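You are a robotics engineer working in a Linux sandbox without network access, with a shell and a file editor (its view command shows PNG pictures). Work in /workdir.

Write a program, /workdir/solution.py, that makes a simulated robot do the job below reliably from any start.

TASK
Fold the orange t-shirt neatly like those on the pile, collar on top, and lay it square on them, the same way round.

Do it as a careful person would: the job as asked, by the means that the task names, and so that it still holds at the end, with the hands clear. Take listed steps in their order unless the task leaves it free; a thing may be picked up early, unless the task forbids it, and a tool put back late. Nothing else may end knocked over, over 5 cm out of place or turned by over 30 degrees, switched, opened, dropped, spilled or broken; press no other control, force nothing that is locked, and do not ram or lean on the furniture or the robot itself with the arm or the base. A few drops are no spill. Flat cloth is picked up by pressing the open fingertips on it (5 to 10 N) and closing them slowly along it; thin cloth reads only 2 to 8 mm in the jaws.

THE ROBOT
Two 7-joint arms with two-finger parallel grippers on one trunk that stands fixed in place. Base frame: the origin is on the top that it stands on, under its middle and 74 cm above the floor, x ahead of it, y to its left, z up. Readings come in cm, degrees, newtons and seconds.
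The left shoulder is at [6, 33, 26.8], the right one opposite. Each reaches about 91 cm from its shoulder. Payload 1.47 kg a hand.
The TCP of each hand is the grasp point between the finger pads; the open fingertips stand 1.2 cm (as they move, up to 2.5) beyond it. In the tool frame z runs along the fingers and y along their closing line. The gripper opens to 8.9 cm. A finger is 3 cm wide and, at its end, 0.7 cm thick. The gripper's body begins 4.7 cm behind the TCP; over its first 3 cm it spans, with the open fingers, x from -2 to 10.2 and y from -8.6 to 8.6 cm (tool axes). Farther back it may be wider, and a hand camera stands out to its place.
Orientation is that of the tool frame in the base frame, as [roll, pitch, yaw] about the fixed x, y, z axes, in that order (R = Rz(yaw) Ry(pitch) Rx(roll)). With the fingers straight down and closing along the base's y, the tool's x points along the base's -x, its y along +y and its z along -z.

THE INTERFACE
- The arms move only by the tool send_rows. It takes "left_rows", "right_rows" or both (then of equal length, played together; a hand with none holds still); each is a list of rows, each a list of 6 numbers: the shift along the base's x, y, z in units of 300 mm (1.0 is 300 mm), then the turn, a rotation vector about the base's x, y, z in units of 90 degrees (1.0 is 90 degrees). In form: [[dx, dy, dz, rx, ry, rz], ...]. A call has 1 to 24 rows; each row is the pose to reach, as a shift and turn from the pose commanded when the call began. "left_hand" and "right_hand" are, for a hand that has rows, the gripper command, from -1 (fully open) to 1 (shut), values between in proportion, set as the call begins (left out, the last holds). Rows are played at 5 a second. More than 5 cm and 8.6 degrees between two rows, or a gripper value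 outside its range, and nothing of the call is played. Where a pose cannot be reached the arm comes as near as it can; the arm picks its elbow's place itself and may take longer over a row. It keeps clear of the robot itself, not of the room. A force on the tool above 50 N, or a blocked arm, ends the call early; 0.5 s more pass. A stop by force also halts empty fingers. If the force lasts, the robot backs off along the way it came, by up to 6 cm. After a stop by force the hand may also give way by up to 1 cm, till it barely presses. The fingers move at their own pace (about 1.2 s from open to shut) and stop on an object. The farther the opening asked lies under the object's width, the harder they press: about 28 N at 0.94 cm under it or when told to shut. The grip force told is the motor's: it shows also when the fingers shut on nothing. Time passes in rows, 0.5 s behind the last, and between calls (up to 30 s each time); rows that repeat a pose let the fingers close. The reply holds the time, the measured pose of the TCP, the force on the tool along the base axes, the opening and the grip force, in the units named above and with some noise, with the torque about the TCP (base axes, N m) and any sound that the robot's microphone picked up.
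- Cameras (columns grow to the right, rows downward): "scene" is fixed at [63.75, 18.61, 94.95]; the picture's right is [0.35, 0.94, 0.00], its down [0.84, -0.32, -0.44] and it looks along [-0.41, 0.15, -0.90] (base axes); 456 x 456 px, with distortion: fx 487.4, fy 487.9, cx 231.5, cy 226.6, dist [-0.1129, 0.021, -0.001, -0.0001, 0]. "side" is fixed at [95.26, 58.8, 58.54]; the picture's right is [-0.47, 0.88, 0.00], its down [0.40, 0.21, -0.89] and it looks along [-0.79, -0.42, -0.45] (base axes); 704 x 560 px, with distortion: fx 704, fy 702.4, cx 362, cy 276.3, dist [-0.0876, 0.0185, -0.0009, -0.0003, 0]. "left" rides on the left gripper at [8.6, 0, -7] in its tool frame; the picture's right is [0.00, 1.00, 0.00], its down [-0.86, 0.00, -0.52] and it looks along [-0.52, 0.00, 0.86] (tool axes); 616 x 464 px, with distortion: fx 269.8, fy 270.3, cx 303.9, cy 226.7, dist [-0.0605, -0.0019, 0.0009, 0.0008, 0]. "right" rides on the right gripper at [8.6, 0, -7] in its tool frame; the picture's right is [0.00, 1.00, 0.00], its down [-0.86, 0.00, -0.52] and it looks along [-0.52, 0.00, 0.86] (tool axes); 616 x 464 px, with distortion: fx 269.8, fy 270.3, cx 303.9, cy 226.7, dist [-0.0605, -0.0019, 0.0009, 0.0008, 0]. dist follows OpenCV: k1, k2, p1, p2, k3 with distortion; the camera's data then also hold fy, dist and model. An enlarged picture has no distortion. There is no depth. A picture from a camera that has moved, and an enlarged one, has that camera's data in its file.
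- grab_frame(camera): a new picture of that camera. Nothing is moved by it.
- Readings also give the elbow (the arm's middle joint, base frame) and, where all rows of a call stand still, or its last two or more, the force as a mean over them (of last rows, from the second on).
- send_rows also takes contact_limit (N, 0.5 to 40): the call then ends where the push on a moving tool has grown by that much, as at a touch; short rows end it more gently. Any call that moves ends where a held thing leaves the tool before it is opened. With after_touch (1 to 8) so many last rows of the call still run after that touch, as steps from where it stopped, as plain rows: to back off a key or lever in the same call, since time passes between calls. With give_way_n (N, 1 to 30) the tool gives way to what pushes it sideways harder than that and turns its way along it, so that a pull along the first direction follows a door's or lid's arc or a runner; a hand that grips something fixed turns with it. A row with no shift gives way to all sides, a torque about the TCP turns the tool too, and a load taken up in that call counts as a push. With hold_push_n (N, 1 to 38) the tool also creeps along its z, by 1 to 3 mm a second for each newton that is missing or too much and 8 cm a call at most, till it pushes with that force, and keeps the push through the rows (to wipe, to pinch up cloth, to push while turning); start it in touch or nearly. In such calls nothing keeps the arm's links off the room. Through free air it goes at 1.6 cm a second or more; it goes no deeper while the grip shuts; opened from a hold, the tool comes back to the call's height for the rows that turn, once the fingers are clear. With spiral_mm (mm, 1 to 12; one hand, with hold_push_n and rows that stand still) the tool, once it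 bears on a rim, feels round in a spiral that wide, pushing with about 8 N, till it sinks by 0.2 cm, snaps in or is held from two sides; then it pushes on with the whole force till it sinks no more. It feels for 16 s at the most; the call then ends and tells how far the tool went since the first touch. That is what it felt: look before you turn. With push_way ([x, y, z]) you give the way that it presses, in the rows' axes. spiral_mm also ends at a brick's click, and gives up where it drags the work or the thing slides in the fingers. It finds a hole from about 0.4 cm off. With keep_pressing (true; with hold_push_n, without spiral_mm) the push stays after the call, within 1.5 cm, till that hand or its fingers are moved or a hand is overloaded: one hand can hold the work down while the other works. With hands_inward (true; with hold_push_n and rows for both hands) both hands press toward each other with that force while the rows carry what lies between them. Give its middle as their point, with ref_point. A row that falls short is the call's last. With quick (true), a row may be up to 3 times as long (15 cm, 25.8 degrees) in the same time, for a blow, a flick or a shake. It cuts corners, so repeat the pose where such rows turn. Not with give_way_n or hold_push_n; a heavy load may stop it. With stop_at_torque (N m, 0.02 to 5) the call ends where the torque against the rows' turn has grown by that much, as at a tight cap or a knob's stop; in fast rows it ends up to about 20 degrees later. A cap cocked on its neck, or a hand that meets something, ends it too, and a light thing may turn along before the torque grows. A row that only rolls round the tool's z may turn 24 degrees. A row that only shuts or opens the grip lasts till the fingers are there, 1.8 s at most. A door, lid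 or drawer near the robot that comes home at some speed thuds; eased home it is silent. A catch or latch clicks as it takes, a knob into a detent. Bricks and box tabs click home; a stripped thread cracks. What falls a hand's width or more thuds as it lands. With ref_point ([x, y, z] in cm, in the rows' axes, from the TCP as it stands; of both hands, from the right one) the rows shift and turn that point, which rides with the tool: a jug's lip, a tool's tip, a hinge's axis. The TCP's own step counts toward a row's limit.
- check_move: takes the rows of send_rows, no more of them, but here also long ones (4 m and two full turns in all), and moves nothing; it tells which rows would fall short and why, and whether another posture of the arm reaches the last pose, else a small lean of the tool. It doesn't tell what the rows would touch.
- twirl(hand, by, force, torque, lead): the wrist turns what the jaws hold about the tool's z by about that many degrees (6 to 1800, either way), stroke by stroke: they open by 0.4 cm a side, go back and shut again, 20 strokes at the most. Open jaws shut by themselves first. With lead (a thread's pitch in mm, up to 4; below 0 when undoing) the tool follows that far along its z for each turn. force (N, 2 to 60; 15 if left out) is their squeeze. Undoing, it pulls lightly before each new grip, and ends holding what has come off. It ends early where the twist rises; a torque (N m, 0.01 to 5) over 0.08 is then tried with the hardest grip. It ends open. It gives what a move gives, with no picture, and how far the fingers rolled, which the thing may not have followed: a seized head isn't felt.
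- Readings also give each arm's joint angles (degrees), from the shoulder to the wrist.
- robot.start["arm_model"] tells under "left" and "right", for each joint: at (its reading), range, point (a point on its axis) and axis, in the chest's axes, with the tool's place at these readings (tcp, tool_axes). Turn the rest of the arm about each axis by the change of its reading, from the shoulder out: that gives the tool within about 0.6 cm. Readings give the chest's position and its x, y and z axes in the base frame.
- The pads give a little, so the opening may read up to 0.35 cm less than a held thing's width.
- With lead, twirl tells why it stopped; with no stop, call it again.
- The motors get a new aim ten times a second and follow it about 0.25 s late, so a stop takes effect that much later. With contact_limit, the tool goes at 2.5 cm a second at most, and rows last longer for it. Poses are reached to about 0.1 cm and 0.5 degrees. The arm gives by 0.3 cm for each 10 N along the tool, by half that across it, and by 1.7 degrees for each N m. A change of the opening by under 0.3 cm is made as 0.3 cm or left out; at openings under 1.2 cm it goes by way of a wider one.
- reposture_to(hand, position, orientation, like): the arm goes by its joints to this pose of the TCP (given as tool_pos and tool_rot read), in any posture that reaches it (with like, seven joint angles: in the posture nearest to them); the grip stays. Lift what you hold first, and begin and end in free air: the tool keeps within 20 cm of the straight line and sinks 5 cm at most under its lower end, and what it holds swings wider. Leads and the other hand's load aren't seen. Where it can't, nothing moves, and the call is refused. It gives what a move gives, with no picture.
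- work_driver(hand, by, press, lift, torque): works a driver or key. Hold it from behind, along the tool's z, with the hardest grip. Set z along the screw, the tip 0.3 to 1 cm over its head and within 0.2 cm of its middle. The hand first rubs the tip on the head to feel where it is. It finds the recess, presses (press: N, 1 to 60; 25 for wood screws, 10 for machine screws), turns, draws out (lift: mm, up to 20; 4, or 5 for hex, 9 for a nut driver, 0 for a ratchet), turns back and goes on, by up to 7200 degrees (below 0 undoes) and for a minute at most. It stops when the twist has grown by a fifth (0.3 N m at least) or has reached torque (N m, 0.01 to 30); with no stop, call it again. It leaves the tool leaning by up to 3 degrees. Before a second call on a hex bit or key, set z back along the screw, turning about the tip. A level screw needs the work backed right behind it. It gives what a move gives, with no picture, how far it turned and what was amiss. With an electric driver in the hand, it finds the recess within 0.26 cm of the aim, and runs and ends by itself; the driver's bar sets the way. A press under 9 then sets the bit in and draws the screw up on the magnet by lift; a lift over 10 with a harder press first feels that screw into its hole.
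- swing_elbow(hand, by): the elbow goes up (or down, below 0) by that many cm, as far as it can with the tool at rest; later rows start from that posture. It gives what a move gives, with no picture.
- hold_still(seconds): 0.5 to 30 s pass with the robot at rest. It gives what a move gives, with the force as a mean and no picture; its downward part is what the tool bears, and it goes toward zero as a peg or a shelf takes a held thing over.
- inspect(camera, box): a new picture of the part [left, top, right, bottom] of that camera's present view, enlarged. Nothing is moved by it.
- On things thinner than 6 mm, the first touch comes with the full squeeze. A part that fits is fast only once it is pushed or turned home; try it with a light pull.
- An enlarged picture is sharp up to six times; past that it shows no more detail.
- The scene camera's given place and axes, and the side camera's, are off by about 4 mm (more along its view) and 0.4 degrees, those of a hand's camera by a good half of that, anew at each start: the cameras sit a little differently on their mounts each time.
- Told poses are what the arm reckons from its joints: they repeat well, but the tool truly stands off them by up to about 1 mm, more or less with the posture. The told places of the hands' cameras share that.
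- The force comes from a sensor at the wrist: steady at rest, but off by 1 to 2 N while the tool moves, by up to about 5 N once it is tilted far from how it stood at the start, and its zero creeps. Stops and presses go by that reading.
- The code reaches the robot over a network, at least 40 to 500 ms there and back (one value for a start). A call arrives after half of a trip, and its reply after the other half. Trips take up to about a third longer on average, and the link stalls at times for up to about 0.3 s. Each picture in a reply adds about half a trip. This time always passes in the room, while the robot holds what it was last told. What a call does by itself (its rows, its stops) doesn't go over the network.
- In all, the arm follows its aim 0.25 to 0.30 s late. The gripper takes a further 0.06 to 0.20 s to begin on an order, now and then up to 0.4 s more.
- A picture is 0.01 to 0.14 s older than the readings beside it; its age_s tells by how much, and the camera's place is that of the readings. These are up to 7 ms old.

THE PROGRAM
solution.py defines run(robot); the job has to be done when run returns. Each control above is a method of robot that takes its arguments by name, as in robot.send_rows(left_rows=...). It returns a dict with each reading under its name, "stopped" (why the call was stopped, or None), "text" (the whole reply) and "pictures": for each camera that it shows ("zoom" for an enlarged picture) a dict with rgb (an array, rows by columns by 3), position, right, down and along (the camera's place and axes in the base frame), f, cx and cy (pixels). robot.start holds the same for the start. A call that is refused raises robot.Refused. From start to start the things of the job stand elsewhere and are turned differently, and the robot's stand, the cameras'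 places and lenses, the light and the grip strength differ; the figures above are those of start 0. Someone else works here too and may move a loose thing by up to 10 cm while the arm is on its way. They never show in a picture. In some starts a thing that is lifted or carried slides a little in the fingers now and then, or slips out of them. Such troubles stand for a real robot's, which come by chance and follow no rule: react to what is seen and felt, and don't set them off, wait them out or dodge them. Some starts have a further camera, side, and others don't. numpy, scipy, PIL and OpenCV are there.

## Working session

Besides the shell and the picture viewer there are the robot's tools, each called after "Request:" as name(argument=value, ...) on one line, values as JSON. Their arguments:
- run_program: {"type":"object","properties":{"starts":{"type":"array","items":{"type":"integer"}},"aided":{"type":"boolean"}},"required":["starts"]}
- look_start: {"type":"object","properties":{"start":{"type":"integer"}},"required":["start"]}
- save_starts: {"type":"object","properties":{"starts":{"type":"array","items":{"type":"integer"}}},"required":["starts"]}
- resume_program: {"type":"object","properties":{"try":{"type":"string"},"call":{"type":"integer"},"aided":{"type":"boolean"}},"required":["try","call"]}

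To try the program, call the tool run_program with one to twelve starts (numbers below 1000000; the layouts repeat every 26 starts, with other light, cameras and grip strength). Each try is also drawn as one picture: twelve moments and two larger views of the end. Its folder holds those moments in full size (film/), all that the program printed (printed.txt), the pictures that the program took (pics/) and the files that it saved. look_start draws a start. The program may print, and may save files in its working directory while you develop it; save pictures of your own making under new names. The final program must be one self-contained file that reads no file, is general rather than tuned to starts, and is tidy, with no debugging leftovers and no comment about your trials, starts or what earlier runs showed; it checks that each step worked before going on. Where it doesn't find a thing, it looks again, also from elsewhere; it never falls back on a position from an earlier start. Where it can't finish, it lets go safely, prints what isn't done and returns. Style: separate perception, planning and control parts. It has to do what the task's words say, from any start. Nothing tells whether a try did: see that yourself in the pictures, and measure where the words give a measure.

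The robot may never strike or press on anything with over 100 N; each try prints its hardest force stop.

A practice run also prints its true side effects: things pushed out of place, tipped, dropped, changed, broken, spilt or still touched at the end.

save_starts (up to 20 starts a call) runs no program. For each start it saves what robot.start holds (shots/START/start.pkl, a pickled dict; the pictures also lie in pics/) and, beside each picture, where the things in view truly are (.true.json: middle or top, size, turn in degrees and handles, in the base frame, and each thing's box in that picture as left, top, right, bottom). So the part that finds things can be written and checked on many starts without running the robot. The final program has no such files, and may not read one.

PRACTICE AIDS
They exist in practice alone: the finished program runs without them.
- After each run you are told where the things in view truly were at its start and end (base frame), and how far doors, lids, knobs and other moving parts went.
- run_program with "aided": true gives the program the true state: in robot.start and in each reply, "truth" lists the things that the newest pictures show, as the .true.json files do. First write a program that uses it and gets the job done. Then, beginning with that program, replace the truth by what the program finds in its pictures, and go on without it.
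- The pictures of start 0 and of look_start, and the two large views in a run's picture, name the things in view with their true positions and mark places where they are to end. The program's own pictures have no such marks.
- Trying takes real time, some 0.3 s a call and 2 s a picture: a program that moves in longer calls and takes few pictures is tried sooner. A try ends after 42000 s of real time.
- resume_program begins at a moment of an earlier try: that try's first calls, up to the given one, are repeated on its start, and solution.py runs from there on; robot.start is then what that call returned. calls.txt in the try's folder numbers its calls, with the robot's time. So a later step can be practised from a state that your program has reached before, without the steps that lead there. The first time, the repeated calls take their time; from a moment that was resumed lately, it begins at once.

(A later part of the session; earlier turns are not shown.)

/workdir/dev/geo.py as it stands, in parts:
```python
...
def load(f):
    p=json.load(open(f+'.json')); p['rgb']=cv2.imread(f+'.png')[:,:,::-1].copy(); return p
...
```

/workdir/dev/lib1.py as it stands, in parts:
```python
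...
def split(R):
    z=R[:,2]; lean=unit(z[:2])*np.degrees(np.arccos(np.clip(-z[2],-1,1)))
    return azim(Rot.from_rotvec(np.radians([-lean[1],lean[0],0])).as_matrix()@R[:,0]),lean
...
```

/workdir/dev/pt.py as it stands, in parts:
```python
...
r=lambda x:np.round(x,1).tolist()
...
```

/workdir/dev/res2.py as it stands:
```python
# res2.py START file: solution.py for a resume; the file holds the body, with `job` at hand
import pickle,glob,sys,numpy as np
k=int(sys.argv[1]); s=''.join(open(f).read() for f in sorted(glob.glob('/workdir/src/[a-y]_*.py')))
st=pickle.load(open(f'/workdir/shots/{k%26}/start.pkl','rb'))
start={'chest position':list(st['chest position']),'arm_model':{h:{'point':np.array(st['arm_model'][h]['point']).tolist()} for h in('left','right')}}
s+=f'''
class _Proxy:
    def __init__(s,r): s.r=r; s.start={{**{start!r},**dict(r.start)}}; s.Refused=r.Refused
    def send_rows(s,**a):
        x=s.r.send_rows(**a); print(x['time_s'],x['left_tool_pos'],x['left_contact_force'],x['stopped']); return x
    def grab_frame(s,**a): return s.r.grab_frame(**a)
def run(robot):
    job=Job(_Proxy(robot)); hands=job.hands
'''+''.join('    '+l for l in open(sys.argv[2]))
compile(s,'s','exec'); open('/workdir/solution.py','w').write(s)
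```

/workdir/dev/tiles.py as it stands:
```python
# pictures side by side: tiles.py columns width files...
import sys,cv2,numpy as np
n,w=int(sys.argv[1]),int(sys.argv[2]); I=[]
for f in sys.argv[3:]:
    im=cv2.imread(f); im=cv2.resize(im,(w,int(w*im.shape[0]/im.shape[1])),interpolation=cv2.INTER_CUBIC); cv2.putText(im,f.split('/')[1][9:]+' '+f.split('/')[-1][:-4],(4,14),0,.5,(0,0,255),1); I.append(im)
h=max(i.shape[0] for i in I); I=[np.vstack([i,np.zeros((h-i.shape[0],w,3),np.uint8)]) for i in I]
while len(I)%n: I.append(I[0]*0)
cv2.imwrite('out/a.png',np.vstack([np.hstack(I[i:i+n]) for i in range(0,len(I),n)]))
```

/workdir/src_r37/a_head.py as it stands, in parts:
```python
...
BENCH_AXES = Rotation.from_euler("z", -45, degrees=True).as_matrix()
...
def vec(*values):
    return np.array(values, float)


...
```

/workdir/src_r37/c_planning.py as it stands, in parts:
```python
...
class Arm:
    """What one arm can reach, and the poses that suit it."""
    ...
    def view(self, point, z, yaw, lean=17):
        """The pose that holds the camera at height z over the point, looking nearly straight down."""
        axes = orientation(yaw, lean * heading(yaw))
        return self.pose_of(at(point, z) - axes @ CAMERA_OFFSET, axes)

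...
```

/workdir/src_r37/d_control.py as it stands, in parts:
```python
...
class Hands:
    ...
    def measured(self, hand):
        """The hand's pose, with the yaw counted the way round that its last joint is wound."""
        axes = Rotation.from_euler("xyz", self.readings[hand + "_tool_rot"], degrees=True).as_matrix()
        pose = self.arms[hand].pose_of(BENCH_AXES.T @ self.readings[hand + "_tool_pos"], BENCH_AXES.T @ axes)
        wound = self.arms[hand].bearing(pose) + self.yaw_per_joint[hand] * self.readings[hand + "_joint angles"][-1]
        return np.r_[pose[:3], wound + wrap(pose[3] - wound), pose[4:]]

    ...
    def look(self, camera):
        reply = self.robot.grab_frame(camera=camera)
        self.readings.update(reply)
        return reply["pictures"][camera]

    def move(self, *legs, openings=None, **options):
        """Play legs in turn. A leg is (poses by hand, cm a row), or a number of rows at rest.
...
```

View /workdir/out/a.png

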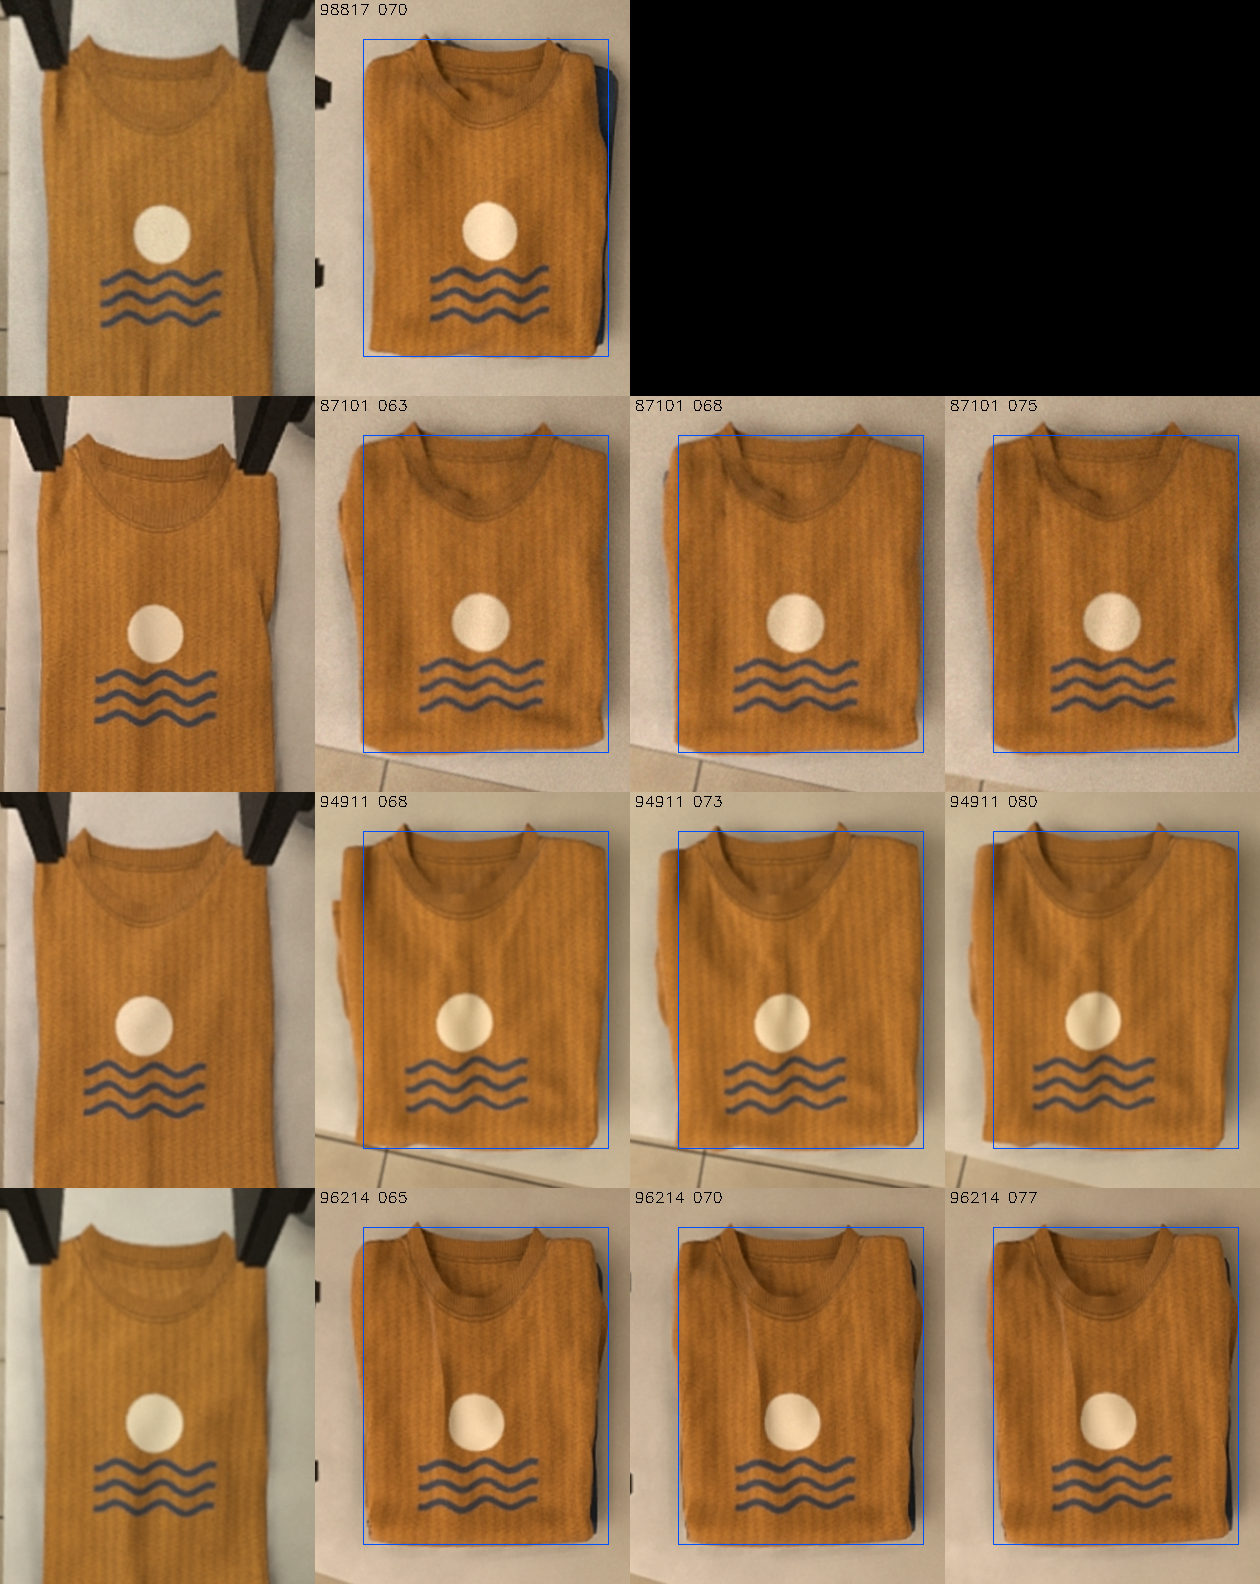

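```bash
cd /workdir && python3 - <<'E'
s=open('dev/res2.py').read()
s=s.replace("{h:{'point':np.array(st['arm_model'][h]['point']).tolist()} for h in('left','right')}","{h:{n:np.array(st['arm_model'][h][n]).tolist() for n in ('point','axis','tool_axes')} for h in('left','right')}")
s=s.replace("print(x['time_s'],x['left_tool_pos'],x['left_contact_force'],x['stopped'])","print(x['time_s'],x['left_tool_pos'],x['left_contact_force'],x['left_joint angles'],x['stopped'])")
open('dev/res2.py','w').write(s)
open('dev/body4.py','w').write('''print(robot.start['text'][:1500])
print(np.round(hands.measured('left'),1))
hands.look('side'); hands.look('scene'); hands.look('left'); hands.look('right')
''')
import pickle,numpy as np
st=pickle.load(open('shots/17/start.pkl','rb')); print(st['arm_model']['left']['range'],st['arm_model']['left']['point'][:2])
E
python3 dev/res2.py 98817 dev/body4.py
```

```text
[[-175.0, 175.0], [-116.0, 118.0], [-175.0, 175.0], [-3.0, 181.0], [-175.0, 175.0], [-95.0, 178.0], [-175.0, 175.0]] [[6.0, 33.0, 0.0], [6.0, 33.0, 0.0]]
```

Request:
resume_program(try="037_start98817", call=53)

```text
start 98817: the program ran to its end; ended at 134 s after 4 calls; force stops 0; side effects: ts pile was pushed out of place; picture: runs/038_start98817/film.png
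truly, at the start (base frame, cm): orange t-shirt middle [36.9, 19.9, 2.8], its own corners (two of the hem, then the upper outer ends) [[46.3, 17.2, 0.1], [40.8, 27.4, 1.8], [50.4, 13.4, 0.1], [22.3, 14.5, 0.1]], the middle of its top edge [36.6, 35.9, 1.3], 18% lying open; folded t-shirt middle [58.1, 55.9, 2.9], turned 33.0 degrees; folded t-shirt middle [57.7, 57.4, 0.9], turned 30.0 degrees
truly, at the end (base frame, cm): orange t-shirt middle [49.2, 41.7, 5.6], its own corners (two of the hem, then the upper outer ends) [[34.3, 42.1, 5.1], [39.9, 50.7, 5.1], [43.6, 46.9, 4.8], [43.0, 49.4, 7.7]], the middle of its top edge [32.5, 48.4, 4.1], 25% lying open; folded t-shirt middle [47.4, 42.6, 2.9], turned 66.0 degrees; folded t-shirt middle [46.8, 44.0, 0.9], turned 63.0 degrees
time_s: 131.4
left_tool_pos: [30.16, 31.35, 15.16]
left_tool_rot: [179.8, -0.8, 65.6]
left_contact_force: [0.2, 0.1, 0.4]
left_torque: [-0.02, 0.02, 0.0]
left_grip_width: 4.43
left_finger_force: 0.0
left_joint angles: [32.4, -49.2, -28.6, 165.4, -25.0, 62.1, 90.5]
left_elbow: [-8.81, 45.39, 49.42]
right_tool_pos: [28.85, -29.02, 36.0]
right_tool_rot: [-179.8, 0.0, 54.9]
right_contact_force: [0.0, -0.1, 0.4]
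right_torque: [0.02, 0.01, 0.0]
right_grip_width: 4.0
right_finger_force: 0.0
right_joint angles: [-118.2, 57.2, 153.9, 131.6, -22.0, 101.9, -12.6]
right_elbow: [-2.4, -53.58, 46.6]
left joints allow a turn about the tool's z of: [310.0, -140.0]
the left forearm leant on something, up to 103 N
chest position: [-0.01, -0.01, 26.79]
chest axes: [[1.0, 0.0, 0.0], [0.0, 1.0, 0.0], [0.0, 0.0, 1.0]]
hardest press of base, trunk or arm so far: 103 N
stops so far: 1
stopped in row 3 (left hand): the arm was blocked; the commanded pose is now the measured one
[-8.000e-01  4.350e+01  1.520e+01  1.106e+02 -1.000e-01  8.000e-01]
```

```bash
cd /workdir && cp dev/sol_r37_final.py solution.py; ls runs/038_start98817/pics; python3 dev/tiles.py 2 800 $(ls runs/038_start98817/pics/*_side.png | tail -1) $(ls runs/038_start98817/pics/*_scene.png | tail -1); grep -rl "leant\|hardest press" runs --include=*.txt | head; cat runs/037_start98817/pics/070_left.json | head -c 600
```

```text
075_side.json
075_side.png
076_scene.json
076_scene.png
077_left.json
077_left.png
078_right.json
078_right.png
runs/038_start98817/printed.txt
{"position": [47.76, 42.98, 49.96], "right": [0.9109, -0.4125, 0.0007], "down": [-0.3944, -0.8705, 0.2945], "along": [-0.121, -0.2685, -0.9557], "f": 269.8, "cx": 303.9, "cy": 226.7, "fy": 270.3, "dist": [-0.0605, -0.0019, 0.0009, 0.0008, 0], "model": "radial", "age_s": 0.032}
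```

View /workdir/out/a.png

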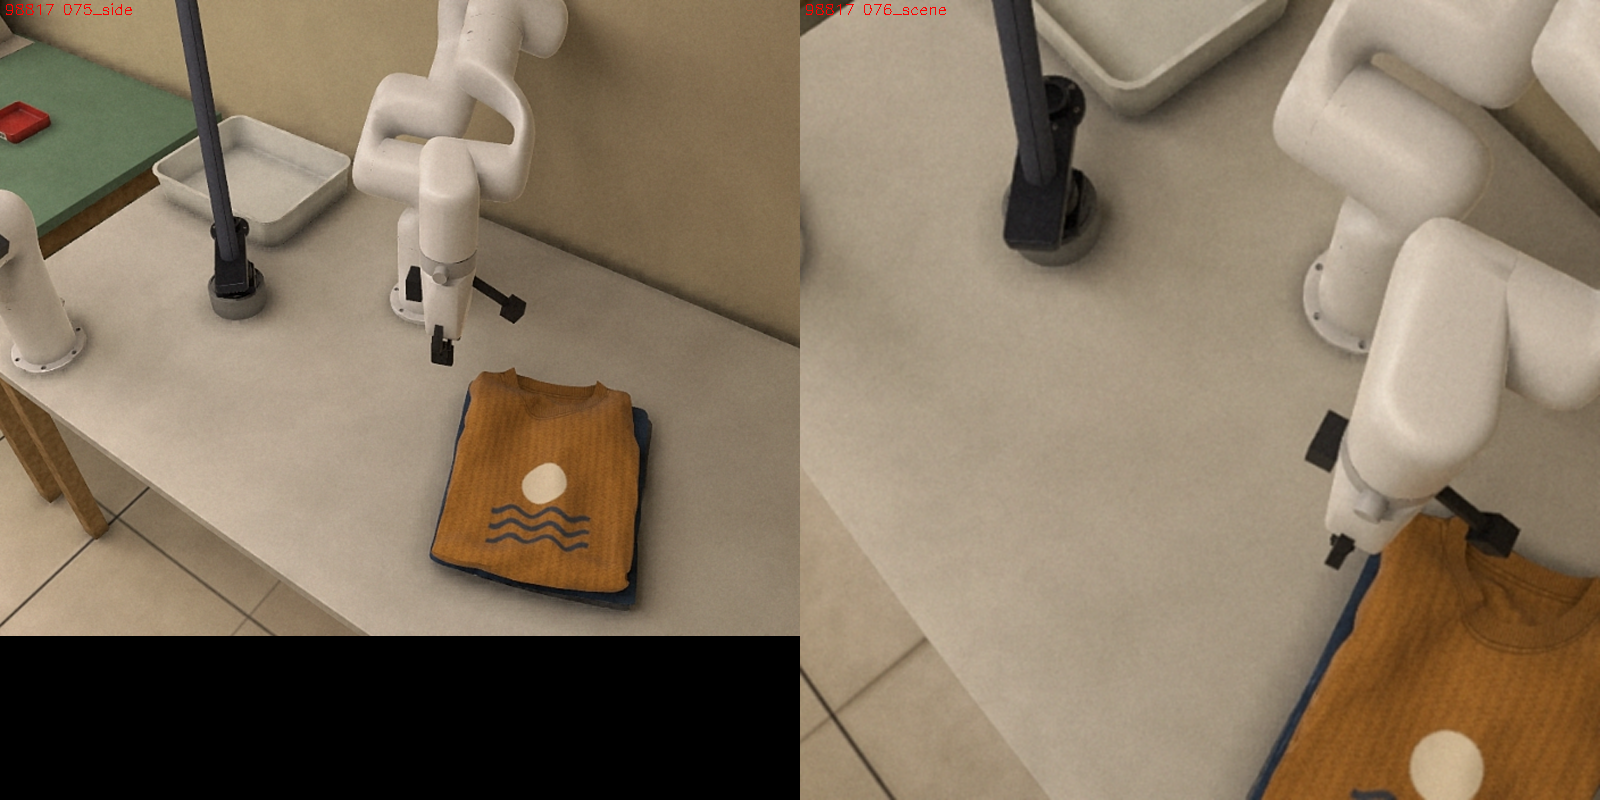

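```bash
cd /workdir && sed -n 1,40p dev/geo.py && python3 - <<'E'
import sys; sys.path.insert(0,'dev')
from pt import *
import pickle,kin
p=geo.load('runs/038_start98817/pics/075_side')
def ray(p,c,rw):
    K=np.array([[p['f'],0,p['cx']],[0,p['fy'],p['cy']],[0,0,1]]); x,y=cv2.undistortPoints(np.array([[[c,rw]]],float),K,np.array(p['dist'],float))[0,0]
    return np.array(p['along'])+x*np.array(p['right'])+y*np.array(p['down'])
for c,rw in ((480,218),(640,283),(795,347)):
    d=ray(p,c*.88,rw*.88); o=np.array(p['position']); q=o-d*o[2]/d[2]; print('back edge',r(BENCH_AXES.T@q))
st=pickle.load(open('shots/17/start.pkl','rb')); A=kin.Arm(st,'left')
x,R,P,Ax=A.fk(np.radians([32.4,-49.2,-28.6,165.4,-25,62.1,90.5])); print(r(x)); print(r(P@BENCH_AXES)); print(np.round(Ax@BENCH_AXES,2))
E
ls runs/*/log.txt | wc -l; for f in $(ls runs/*/log.txt); do python3 - $f <<'E'
import sys,re
best={}
for l in open(sys.argv[1]):
    for m in re.finditer(r'\| ([lr]) .*? el(-?\d+)',l):
        k=m[1]; v=int(m[2])
        if v<best.get(k,(99,))[0]: best[k]=(v,l.split()[1])
print(sys.argv[1].split('/')[1],best)
E
done | tail -40
```

```text
import numpy as np,cv2,json,pickle
def project(p,P):
    d=np.asarray(P,float)-np.asarray(p['position'])
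    z=d@np.asarray(p['along']); zz=np.where(z>1e-3,z,np.nan)
    x=d@np.asarray(p['right'])/zz; y=d@np.asarray(p['down'])/zz
    k=p.get('dist')
    if k is not None:
        r2=x*x+y*y; r2=np.where(r2>3.0,np.nan,r2)
        g=1+k[0]*r2+k[1]*r2**2+k[4]*r2**3
        x,y=x*g+2*k[2]*x*y+k[3]*(r2+2*x*x), y*g+k[2]*(r2+2*y*y)+2*k[3]*x*y
    return np.stack([p['f']*x+p['cx'],p.get('fy',p['f'])*y+p['cy']],-1)
def ortho(p,x0,x1,y0,y1,s,z=0):
    # picture: up = +x, left = +y
    xs=np.arange(x1,x0,-1/s); ys=np.arange(y1,y0,-1/s)
    X,Y=np.meshgrid(xs,ys,indexing='ij')
    uv=project(p,np.stack([X,Y,np.full_like(X,z)],-1))
    uv=np.nan_to_num(uv,nan=-10).astype(np.float32)
    im=cv2.remap(p['rgb'],uv[...,0],uv[...,1],cv2.INTER_LINEAR)
    h,w=p['rgb'].shape[:2]
    ok=(uv[...,0]>=0)&(uv[...,0]<w-1)&(uv[...,1]>=0)&(uv[...,1]<h-1)
    return im,ok
def grid(im,x0,x1,y0,y1,s,step=10):
    for x in range(int(np.ceil(x0/step))*step,int(x1),step):
        r=int((x1-x)*s); cv2.line(im,(0,r),(im.shape[1],r),(0,160,0),1); cv2.putText(im,str(x),(2,r-2),0,0.4,(255,0,0),1)
    for y in range(int(np.ceil(y0/step))*step,int(y1),step):
        c=int((y1-y)*s); cv2.line(im,(c,0),(c,im.shape[0]),(0,160,0),1); cv2.putText(im,str(y),(c+2,12),0,0.4,(255,0,0),1)
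    return im
def load(f):
    p=json.load(open(f+'.json')); p['rgb']=cv2.imread(f+'.png')[:,:,::-1].copy(); return p
S2=2**.5
def orthouv(p,u0,u1,v0,v1,s,z=0):
    # picture: down = +u, right = +v
    U,V=np.meshgrid(np.arange(u0,u1,1/s),np.arange(v0,v1,1/s),indexing='ij')
    uv=np.nan_to_num(project(p,np.stack([(U+V)/S2,(V-U)/S2,np.full_like(U,z)],-1)),nan=-10).astype(np.float32)
    return cv2.remap(p['rgb'],uv[...,0],uv[...,1],cv2.INTER_CUBIC)
def griduv(im,u0,u1,v0,v1,s,step=10):
    o=im.copy()
    for u in range(int(np.ceil(u0/step))*step,int(u1),step):
        r=int((u-u0)*s); cv2.line(o,(0,r),(im.shape[1],r),(0,120,0),1)
    for v in range(int(np.ceil(v0/step))*step,int(v1),step):
back edge [-45.2, 23.9, 0.0]
back edge [-45.6, 58.4, 0.0]
back edge [-46.0, 87.4, 0.0]
[30.1, 31.4, 15.1]
[[-19.1, 27.6, 26.8], [-19.1, 27.6, 26.8], [-40.7, 22.7, 45.9], [-38.4, 25.9, 49.4], [-8.0, 40.6, 39.8], [-8.0, 40.6, 39.8], [-0.8, 43.3, 30.1]]
[[ 0.    0.   -1.  ]
 [-0.22  0.98  0.  ]
 [ 0.74  0.17 -0.65]
 [-0.5   0.79 -0.36]
 [-0.83 -0.31  0.46]
 [-0.34  0.94  0.01]
 [ 0.   -0.01  1.  ]]
85
019_start6 {'l': (-25, 'lay_on_pile'), 'r': (19, 'lay_on_pile')}
020_start6 {'l': (-25, 'lay_on_pile'), 'r': (19, 'lay_on_pile')}
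022_start10 {'l': (-25, 'survey'), 'r': (15, 'fetch_pile/survey')}
022_start12 {'l': (-31, 'fetch_pile/survey'), 'r': (10, 'fetch_pile/survey')}
022_start14 {'l': (-25, 'fetch_pile/survey'), 'r': (16, 'fetch_pile/survey')}
022_start16 {'l': (-26, 'fetch_pile/survey'), 'r': (16, 'fetch_pile/survey')}
022_start17 {'l': (-25, 'fetch_pile/survey'), 'r': (19, 'fetch_pile/survey')}
022_start18 {'l': (-23, 'fetch_pile/survey'), 'r': (18, 'fetch_pile/survey')}
022_start2 {'l': (-25, 'fetch_pile/survey'), 'r': (15, 'fetch_pile/survey')}
022_start22 {'l': (-26, 'fetch_pile/survey'), 'r': (16, 'fetch_pile/survey')}
022_start23 {'l': (-25, 'survey'), 'r': (19, 'fetch_pile/survey')}
022_start3 {'l': (-25, 'survey'), 'r': (19, 'fetch_pile/survey')}
023_start112 {'l': (-28, 'return_pile/push_pile'), 'r': (9, 'tuck_sides/release')}
023_start1323 {'l': (-29, 'spread_hem/release'), 'r': (9, 'tuck_sides/release')}
023_start193 {'l': (-26, 'spread_hem/release'), 'r': (10, 'tuck_sides/release')}
023_start2602 {'l': (-29, 'return_pile/overhangs'), 'r': (8, 'take_sleeves')}
023_start301 {'l': (-34, 'return_pile/push_pile'), 'r': (11, 'tuck_sides/release')}
023_start539 {'l': (-27, 'spread_hem/release'), 'r': (10, 'tuck_sides/release')}
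023_start7825 {'l': (-24, 'spread_hem/release'), 'r': (8, 'spread_shoulder/take/pinch/pinch/press')}
023_start827 {'l': (-27, 'spread_hem/release'), 'r': (10, 'tuck_sides/release')}
028_start14 {'l': (-25, 'fetch_pile/survey'), 'r': (16, 'fetch_pile/survey')}
028_start18 {'l': (-23, 'fetch_pile/survey'), 'r': (18, 'fetch_pile/survey')}
028_start4180 {'l': (-21, 'fetch_pile/survey'), 'r': (17, 'fetch_pile/survey')}
028_start5224 {'l': (-23, 'fetch_pile/survey'), 'r': (18, 'fetch_pile/survey')}
032_start0 {'l': (-23, 'fetch_pile/survey'), 'r': (16, 'fetch_pile/survey')}
032_start21 {'l': (-22, 'fetch_pile/survey'), 'r': (19, 'fetch_pile/survey')}
032_start29649 {'l': (-20, 'fetch_pile/survey'), 'r': (18, 'fetch_pile/survey')}
032_start4 {'l': (-22, 'fetch_pile/survey'), 'r': (19, 'fetch_pile/survey')}
035_start42652 {'l': (-31, 'fetch_pile/survey'), 'r': (15, 'fetch_pile/survey')}
035_start52002 {'l': (-32, 'fetch_pile/survey'), 'r': (16, 'fetch_pile/survey')}
035_start52012 {'l': (-20, 'fetch_pile/survey'), 'r': (18, 'fetch_pile/survey')}
035_start54602 {'l': (-19, 'fetch_pile/survey'), 'r': (14, 'fetch_pile/survey')}
035_start54612 {'l': (-25, 'fetch_pile/survey'), 'r': (16, 'fetch_pile/survey')}
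035_start57202 {'l': (-25, 'fetch_pile/survey'), 'r': (12, 'fetch_pile/survey')}
035_start57212 {'l': (-23, 'fetch_pile/survey'), 'r': (15, 'fetch_pile/survey')}
035_start59802 {'l': (-31, 'fetch_pile/survey'), 'r': (18, 'fetch_pile/survey')}
035_start59812 {'l': (-23, 'fetch_pile/survey'), 'r': (15, 'fetch_pile/survey')}
035_start62402 {'l': (-32, 'fetch_pile/survey'), 'r': (18, 'fetch_pile/survey')}
035_start62412 {'l': (-25, 'fetch_pile/survey'), 'r': (15, 'fetch_pile/survey')}
035_start65012 {'l': (-23, 'fetch_pile/survey'), 'r': (18, 'fetch_pile/survey')}
```

```bash
cd /workdir && python3 - <<'E'
import glob,re
for f in sorted(glob.glob('runs/0[123]*/log.txt')):
    if f[5:8]<'015': continue
    for l in open(f):
        m=re.search(r'\| l (\[.*?\]) (L\d+) .*? el(-?\d+)( j7 -?\d+)?',l)
        if m and int(m[3])<=-28: print(f.split('/')[1],l.split()[0],l.split()[1],m[1],m[2],m[3],m[4] or '')
E
head -c 1500 runs/035_start52002/log.txt; python3 - <<'E'
import pickle,glob,numpy as np
for k in range(26):
    try: st=pickle.load(open(f'shots/{k}/start.pkl','rb'))
    except Exception: continue
    e=np.array(st['left_elbow']); print(k,st['left_joint angles'],round((e[0]-e[1])/2**.5),end=' | ')
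E
```

```text
015_start24 t=42.9 spread_hem/release [18.1,37.9,30.8] L17 -28  j7 -28
017_start13 t=125.0 | [-2.3,60.9,31.8] L18 -28  j7 66
017_start13 t=133.3 | [-2.5,60.7,31.7] L18 -28  j7 64
017_start2 t=112.1 | [-2.6,55.6,32.0] L17 -30  j7 48
017_start2 t=120.1 | [-2.6,55.6,31.8] L17 -30  j7 46
018_start12 t=2.9 fetch_pile/survey [5.1,59.2,48.8] L17 -31  j7 -28
018_start12 t=5.1 fetch_pile/survey [5.1,59.2,48.8] L17 -31  j7 -28
018_start12 t=12.4 fetch_pile/survey [5.2,59.1,48.8] L17 -30  j7 -32
018_start12 t=13.8 take_sleeves/take_loose_sleeve/survey [5.2,59.1,48.8] L17 -30  j7 -32
018_start12 t=43.6 spread_hem/release [18.1,38.0,30.8] L17 -30  j7 -18
018_start12 t=96.2 lay_on_pile [8.6,35.6,40.0] L1 -31  j7 167
018_start12 t=119.3 return_pile/overhangs [12.2,43.9,41.2] L15 -28  j7 87
018_start17 t=51.5 spread_hem/release [18.2,38.0,30.9] L17 -29  j7 -22
018_start17 t=101.9 lay_on_pile [9.8,36.4,39.8] L0 -29  j7 158
018_start17 t=105.7 lay_on_pile [-15.7,65.4,39.8] L0 -29  j7 44
022_start12 t=2.9 fetch_pile/survey [5.1,59.2,48.8] L17 -31  j7 -28
022_start12 t=5.1 fetch_pile/survey [5.1,59.2,48.8] L17 -31  j7 -28
022_start12 t=26.6 survey [5.2,59.1,48.8] L17 -29  j7 -33
023_start112 t=119.8 return_pile/push_pile [6.0,57.9,15.6] L16 -28  j7 92
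023_start1323 t=46.4 spread_hem/release [18.1,37.9,30.8] L17 -29  j7 -22
023_start1323 t=94.8 lay_on_pile [10.6,36.5,40.1] L1 -28  j7 160
023_start2602 t=138.8 return_pile/overhangs [6.0,45.2,41.1] L15 -29  j7 59
023_start301 t=41.9 spread_hem/release [18.1,38.0,30.9] L17 -30  j7 -17
023_start301 t=93.4 lay_on_pile [10.6,36.5,39.6] L0 -29  j7 164
023_start301 t=97.0 lay_on_pile [-11.4,66.9,39.6] L0 -28  j7 44
023_start301 t=115.0 return_pile/push_pile [-0.4,56.5,15.6] L16 -34  j7 76
035_start42652 t=2.8 fetch_pile/survey [5.2,59.2,48.8] L17 -31  j7 -28
035_start42652 t=4.6 fetch_pile/survey [5.2,59.2,48.8] L17 -31  j7 -28
035_start52002 t=14.8 fetch_pile/survey [5.1,59.2,48.8] L17 -32  j7 -2
035_start59802 t=2.3 fetch_pile/survey [5.1,59.2,48.9] L17 -31  j7 -28
035_start59802 t=3.3 fetch_pile/survey [5.2,59.2,48.9] L17 -31  j7 -28
035_start62402 t=13.0 fetch_pile/survey [5.1,59.2,48.8] L17 -32  j7 -3
t=2.3 fetch_pile/survey | l [5.2,59.3,48.9] L17 F[-0.0,0.3,0.1] w8.87 el-25 j7 -43 | r [41.0,-0.1,36.0] L0 F[-0.3,-0.0,0.1] w8.87 el16 j7 -47 
   look left  own [[19.1,21.1,0.1],[7.6,19.9,1.8],[24.1,23.4,0.1],[12.6,-2.1,0.1]] neck [-1.9,19.0,1.3] top 8.3 size None
   > find_pile Pile [6.7, 51.1] -3.0 27.3x35.1
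t=3.6 fetch_pile/survey | l [5.2,59.2,48.8] L17 F[0.3,0.3,0.2] w8.87 el-25 j7 -43 | r [41.0,-0.0,36.0] L0 F[-0.4,-0.1,0.1] w8.87 el16 j7 -47 
   look left  own [[19.1,21.1,0.1],[7.6,19.9,1.8],[24.1,23.4,0.1],[12.6,-2.1,0.1]] neck [-1.9,19.0,1.3] top 8.3 size None
   > find_heap Heap [12.0, 12.9] tip [25.2, 23.0] side 16
   > plan_fetch 10 12
t=6.2 fetch_pile/push_pile | l [12.0,33.5,6.5] L16 F[0.3,0.0,0.5] w8.87 el-19 j7 87 
t=8.8 fetch_pile/push_pile/feel | l [12.1,33.4,1.9] L16 F[0.1,0.4,0.1] w8.87 el-14 j7 106 
t=11.6 fetch_pile/push_pile | l [15.0,45.0,2.0] L16 F[-0.0,0.1,0.4] w8.87 el-8 j7 88 
t=13.0 fetch_pile/push_pile | l [15.0,44.9,15.6] L16 F[0.1,0.3,0.3] w8.87 el-23 j7 113 
t=14.8 fetch_pile/survey | l [5.1,59.2,48.8] L17 F[0.1,0.3,0.2] w8.87 el-32 j7 -2 | r [41.0,-0.0,36.0] L0 F[-0.3,-0.3,0.3] w8.87 el16 j7 -47 
   look left  own [[19.1,21.1,0.1],[7.6,19.9,1.8],[24.1,23.4,0.1],[12.6,-2.1,0.1]] neck [-1.9,19.0,1.3] top 8.3 size None
   > track_pile Pile [5.6, 60.2] 10.6 27.3x35.1
real 26
0 [-56.4, -22.4, 20.1, 114.6, 7.6, 86.5, 141.8] -16 | 1 [-44.9, -18.8, 7.6, 112.9, 2.4, 85.8, 142.1] -18 | 2 [47.0, -32.3, -26.1, 129.2, -13.7, 80.6, -153.3] -31 | 3 [-54.6, -33.3, 23.8, 122.9, 12.9, 88.2, 145.2] -15 | 4 [-58.2, -24.4, 32.0, 113.7, 12.7, 87.5, 150.9] -15 | 5 [-55.6, -17.4, 28.6, 123.3, 8.7, 72.3, 149.2] -16 | 6 [-54.7, -14.9, 28.9, 111.2, 7.2, 82.0, 152.4] -16 | 7 [-54.2, -35.9, 20.5, 124.2, 11.9, 89.9, 142.6] -15 | 8 [-57.2, -32.1, 20.3, 123.2, 10.6, 87.4, 139.7] -15 | 9 [-49.5, -19.8, 20.3, 128.7, 7.1, 70.1, 147.3] -17 | 10 [-43.9, -17.1, 19.0, 126.9, 5.9, 69.4, 152.1] -17 | 11 [-54.7, -39.3, 24.9, 124.5, 15.5, 92.0, 145.6] -14 | 12 [97.6, -47.7, -73.0, 113.7, -45.3, 85.8, -143.7] -28 | 13 [-56.5, -24.6, 26.1, 119.1, 10.6, 83.4, 146.2] -15 | 14 [-43.1, -21.0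, 11.9, 127.1, 4.4, 73.5, 146.7] -18 | 15 [-59.7, -24.6, 20.9, 121.0, 8.6, 82.2, 138.3] -15 | 16 [-45.1, -21.6, 12.8, 127.9, 4.9, 73.3, 145.4] -18 | 17 [-51.5, -27.3, 30.2, 130.0, 13.8, 74.5, 152.1] -15 | 18 [-59.8, -29.1, 25.0, 124.9, 12.0, 82.1, 140.7] -14 | 19 [-59.4, -20.8, 27.5, 125.5, 9.8, 73.3, 143.8] -15 | 20 [-51.1, -21.3, 27.8, 116.9, 9.8, 82.3, 153.7] -16 | 21 [-60.3, -19.0, 25.3, 115.0, 8.0, 82.3, 142.6] -16 | 22 [-39.2, -19.5, 10.2, 129.3, 3.6, 69.9, 149.3] -19 | 23 [-53.7, -35.7, 27.8, 121.4, 15.7, 91.0, 149.8] -15 | 24 [-53.2, -24.0, 13.5, 116.7, 5.5, 86.8, 138.8] -17 | 25 [-55.0, -20.9, 14.7, 114.1, 5.2, 86.2, 138.4] -17 | 
```

```bash
cd /workdir && cat > dev/body5.py <<'E'
import pickle
D=[]; snd=hands._send
def dsend(**a):
    q0=list(hands.readings['left_joint angles']); p0=(hands.readings['left_tool_pos'],hands.readings['left_tool_rot']); stop=snd(**a)
    D.append(dict(q0=q0,p0=p0,rows=a.get('left_rows'),q1=list(hands.readings['left_joint angles']),el=hands.readings['left_elbow'],text=hands.readings['text'])); pickle.dump(D,open('dump.pk','wb')); return stop
hands._send=dsend
hands.robot.send_rows=robot.send_rows
def show(t):
    L=hands.readings; print(t,L['time_s'],np.round(hands.measured('left'),1).tolist(),L['left_joint angles'],np.round(BENCH_AXES.T@L['left_elbow'],1).tolist(),[l for l in L['text'].split('\n') if 'lean' in l or 'elbow ' in l])
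show('start')
for by in (10,10):
    try: hands.readings.update(robot.swing_elbow(hand='left',by=by)); show('swung'); print(hands.readings['text'][-300:])
    except robot.Refused as e: print('refused',e)
L=job.left
for name,pose in [('a',L.pose(vec(10,50),20,110)),('view',L.view(vec(11,60),58,8)),('b',L.pose(vec(25,35),20,0)),('c',L.pose(vec(26,60),52,70)),('d',L.pose(vec(32,79),60,105)),('e',L.view(vec(24,38),40,0)),('f',L.pose(vec(12,71),60,90)),('g',L.view(vec(20,54),50,90)),('h',L.pose(vec(20,45),20,180)),('i',L.pose(vec(-10,70),42,110)),('j',L.pose(vec(15,75),20,110)),('k',L.view(vec(5,64),50,110,14))]:
    hands.move(({'left':pose},12)); show(name)
for by in (10,-3,10):
    try: hands.readings.update(robot.swing_elbow(hand='left',by=by)); show('swung %d'%by)
    except robot.Refused as e: print('refused',e)
E
python3 dev/res2.py 98817 dev/body5.py
```

```text
(no output)
```

Request:
resume_program(try="037_start98817", call=53)

```text
start 98817: the program ran to its end; ended at 166 s after 17 calls; force stops 0; side effects: ts pile was pushed out of place; picture: runs/039_start98817/film.png
truly, at the start (base frame, cm): orange t-shirt middle [36.9, 19.9, 2.8], its own corners (two of the hem, then the upper outer ends) [[46.3, 17.2, 0.1], [40.8, 27.4, 1.8], [50.4, 13.4, 0.1], [22.3, 14.5, 0.1]], the middle of its top edge [36.6, 35.9, 1.3], 18% lying open; folded t-shirt middle [58.1, 55.9, 2.9], turned 33.0 degrees; folded t-shirt middle [57.7, 57.4, 0.9], turned 30.0 degrees
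truly, at the end (base frame, cm): orange t-shirt middle [49.2, 41.7, 5.6], its own corners (two of the hem, then the upper outer ends) [[34.3, 42.1, 5.1], [39.9, 50.7, 5.1], [43.6, 46.9, 4.8], [43.0, 49.4, 7.7]], the middle of its top edge [32.5, 48.4, 4.1], 25% lying open; folded t-shirt middle [47.4, 42.6, 2.9], turned 66.0 degrees; folded t-shirt middle [46.8, 44.0, 0.9], turned 63.0 degrees
15.1, 166.1, -13.3, 58.7, 80.7] [-35.2, 21.2, 51.0] []
 4.0
right_finger_force: 0.0
right_joint angles: [-118.2, 57.2, 153.9, 131.6, -22.0, 101.9, -12.6]
right_elbow: [-2.4, -53.58, 46.6]
chest position: [-0.01, -0.01, 26.79]
chest axes: [[1.0, 0.0, 0.0], [0.0, 1.0, 0.0], [0.0, 0.0, 1.0]]
hardest press of base, trunk or arm so far: 103 N
stops so far: 1
swung 134.0 [-0.8, 43.5, 15.2, 110.6, -0.1, 0.7] [19.0, -45.5, -15.2, 166.1, -13.4, 58.7, 80.8] [-35.3, 21.1, 51.0] []
 4.0
right_finger_force: 0.0
right_joint angles: [-118.2, 57.2, 153.9, 131.6, -22.0, 101.9, -12.6]
right_elbow: [-2.4, -53.58, 46.6]
chest position: [-0.01, -0.01, 26.79]
chest axes: [[1.0, 0.0, 0.0], [0.0, 1.0, 0.0], [0.0, 0.0, 1.0]]
hardest press of base, trunk or arm so far: 103 N
stops so far: 1
a 136.0 [9.9, 50.0, 20.0, 110.1, 0.1, 0.0] [24.5, -18.9, -16.2, 140.1, -6.1, 58.1, 77.5] [-24.0, 27.3, 56.2] []
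view 138.0 [5.0, 59.2, 48.9, 7.9, 16.8, 2.4] [47.5, -29.9, -40.9, 96.8, -10.9, 91.2, -30.8] [-30.0, 31.5, 54.2] []
b 139.8 [24.8, 35.0, 19.9, -0.1, -0.4, 0.2] [58.2, -2.7, -22.4, 124.8, -1.6, 58.1, -8.4] [-15.3, 28.7, 56.3] []
c 142.4 [26.1, 60.0, 51.9, 70.1, 13.4, 9.9] [35.6, 14.4, -35.6, 57.4, 10.2, 93.9, 29.3] [-8.3, 32.5, 54.1] []
d 144.2 [32.0, 78.9, 59.9, 104.7, 39.2, 39.0] [26.4, 24.9, -42.4, 56.1, 26.7, 49.8, 48.4] [-5.2, 36.0, 51.7] []
e 147.4 [18.2, 38.1, 30.9, 0.1, 16.9, -0.1] [50.8, -33.6, -19.8, 137.6, -8.5, 58.0, -9.0] [-31.0, 30.6, 53.9] []
f 149.3 [12.1, 71.0, 59.9, 90.0, 16.2, 22.3] [25.8, 7.1, -41.7, 56.9, 7.2, 90.2, 32.2] [-13.2, 33.4, 55.4] []
g 151.1 [20.1, 48.1, 40.8, 89.9, 0.1, 17.1] [54.2, -12.8, -23.8, 102.3, -21.7, 85.2, 76.6] [-20.5, 30.0, 56.4] []
h 154.0 [20.0, 45.1, 20.0, 180.0, -0.1, -0.1] [42.4, -6.4, -20.9, 128.2, -2.6, 57.8, 157.9] [-17.5, 29.6, 56.5] []
i 155.9 [-10.0, 70.0, 42.0, 110.0, 0.3, 0.1] [51.4, -22.6, -65.6, 91.2, -20.5, 97.8, 49.5] [-27.7, 33.4, 54.7] []
j 158.3 [14.9, 75.0, 20.1, 109.9, 0.1, -0.1] [124.2, -39.1, -116.8, 89.1, -35.7, 74.1, 77.1] [-18.3, 48.4, 48.0] []
k 160.8 [7.2, 58.0, 41.2, 109.7, -4.8, 13.1] [65.5, -28.4, -43.6, 105.3, -33.3, 95.2, 86.9] [-27.7, 34.7, 54.4] []
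swung 10 162.4 [7.2, 58.0, 41.2, 109.7, -4.9, 13.1] [35.5, -20.2, -24.3, 106.7, -21.9, 88.8, 76.9] [-25.0, 28.8, 56.0] []
swung -3 164.2 [7.2, 58.0, 41.2, 109.7, -4.8, 13.1] [75.9, -33.8, -48.1, 104.7, -38.8, 99.3, 91.7] [-28.6, 37.7, 53.1] []
swung 10 165.8 [7.2, 58.0, 41.2, 109.7, -4.8, 13.1] [47.0, -22.4, -32.5, 106.4, -25.7, 90.5, 80.2] [-26.1, 30.6, 55.6] []
```

```bash
cd /workdir && cp dev/sol_r37_final.py solution.py; cat > dev/ikfit.py <<'E'
import sys; sys.path.insert(0,'dev')
import pickle,numpy as np,kin,glob
from scipy.spatial.transform import Rotation as Rot
B=Rot.from_euler('z',-45,degrees=True).as_matrix()
st=pickle.load(open('shots/17/start.pkl','rb')); A=kin.Arm(st,'left')
def follow(q,rows,w=np.ones(7),rest=None,k=0,sub=4):
    q=np.radians(q); x0,R0,_,_=A.fk(q); prev=np.zeros(6); out=[]
    for row in np.array(rows):
        ra,rb=Rot.from_rotvec(prev[3:]*90,degrees=True),Rot.from_rotvec(row[3:]*90,degrees=True)
        for s in np.arange(1,sub+1)/sub:
            p=x0+30*(prev[:3]+(row[:3]-prev[:3])*s); R=(Rot.from_rotvec((rb*ra.inv()).as_rotvec()*s)*ra).as_matrix()@R0
            for it in range(2):
                x,Q,P,Ax=A.fk(q); e=np.r_[p-x,20*Rot.from_matrix(R@Q.T).as_rotvec()]
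                J=np.vstack([np.cross(Ax,x-P).T,20*Ax.T]); Ji=(w[:,None]*J.T)@np.linalg.inv((J*w)@J.T+.05*np.eye(6)); d=Ji@e
                if k and it==0: d+=(np.eye(7)-Ji@J)@(k/sub*(rest-q))
                q=q+d
        prev=row; _,_,P,Ax=A.fk(q); out.append((np.degrees(q),P[3]@B,Ax[3]@B))
    return out
if __name__=='__main__':
    D=pickle.load(open(glob.glob('runs/039*/dump.pk')[0],'rb'))
    for d in D:
        o=follow(d['q0'],d['rows']); print(len(d['rows']),np.round(o[-1][0]-d['q1']).tolist(),np.round(o[-1][1]-np.array(d['el'])@B,1).tolist(),'min u %.1f'%min(x[1][0] for x in o))
E
python3 dev/ikfit.py
```

```text
2 [2.0, 0.0, -1.0, -0.0, -0.0, 0.0, 0.0] [0.0, 0.3, -0.0] min u -29.6
5 [-1.0, 1.0, 0.0, -0.0, 1.0, -0.0, -0.0] [0.2, -0.2, 0.1] min u -30.4
4 [1.0, -0.0, -1.0, 0.0, 0.0, -0.0, -0.0] [-0.1, 0.1, 0.0] min u -30.6
4 [2.0, 0.0, -4.0, 0.0, 2.0, 1.0, -1.0] [0.1, -0.2, -0.0] min u -15.6
4 [-1.0, -1.0, 2.0, 0.0, -2.0, -1.0, 1.0] [-0.2, 0.1, 0.1] min u -8.1
7 [-1.0, 0.0, 1.0, 0.0, 0.0, 0.0, -0.0] [0.0, -0.2, 0.1] min u -30.9
5 [4.0, -0.0, -4.0, 1.0, 0.0, -1.0, -0.0] [-0.0, -0.3, 0.1] min u -28.6
3 [-3.0, 1.0, 2.0, -0.0, 1.0, 0.0, -1.0] [0.3, -0.4, 0.1] min u -20.2
5 [3.0, -0.0, -3.0, 0.0, -1.0, -0.0, 1.0] [-0.1, 0.1, -0.0] min u -20.9
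4 [-7.0, 6.0, 2.0, -0.0, 6.0, -1.0, -5.0] [2.5, -1.2, 0.9] min u -27.9
3 [2.0, 2.0, -3.0, 1.0, 3.0, -2.0, -1.0] [0.6, -0.7, 0.7] min u -22.6
3 [-3.0, 1.0, 1.0, 0.0, 1.0, -1.0, -1.0] [-0.0, -0.6, 0.2] min u -27.8
```

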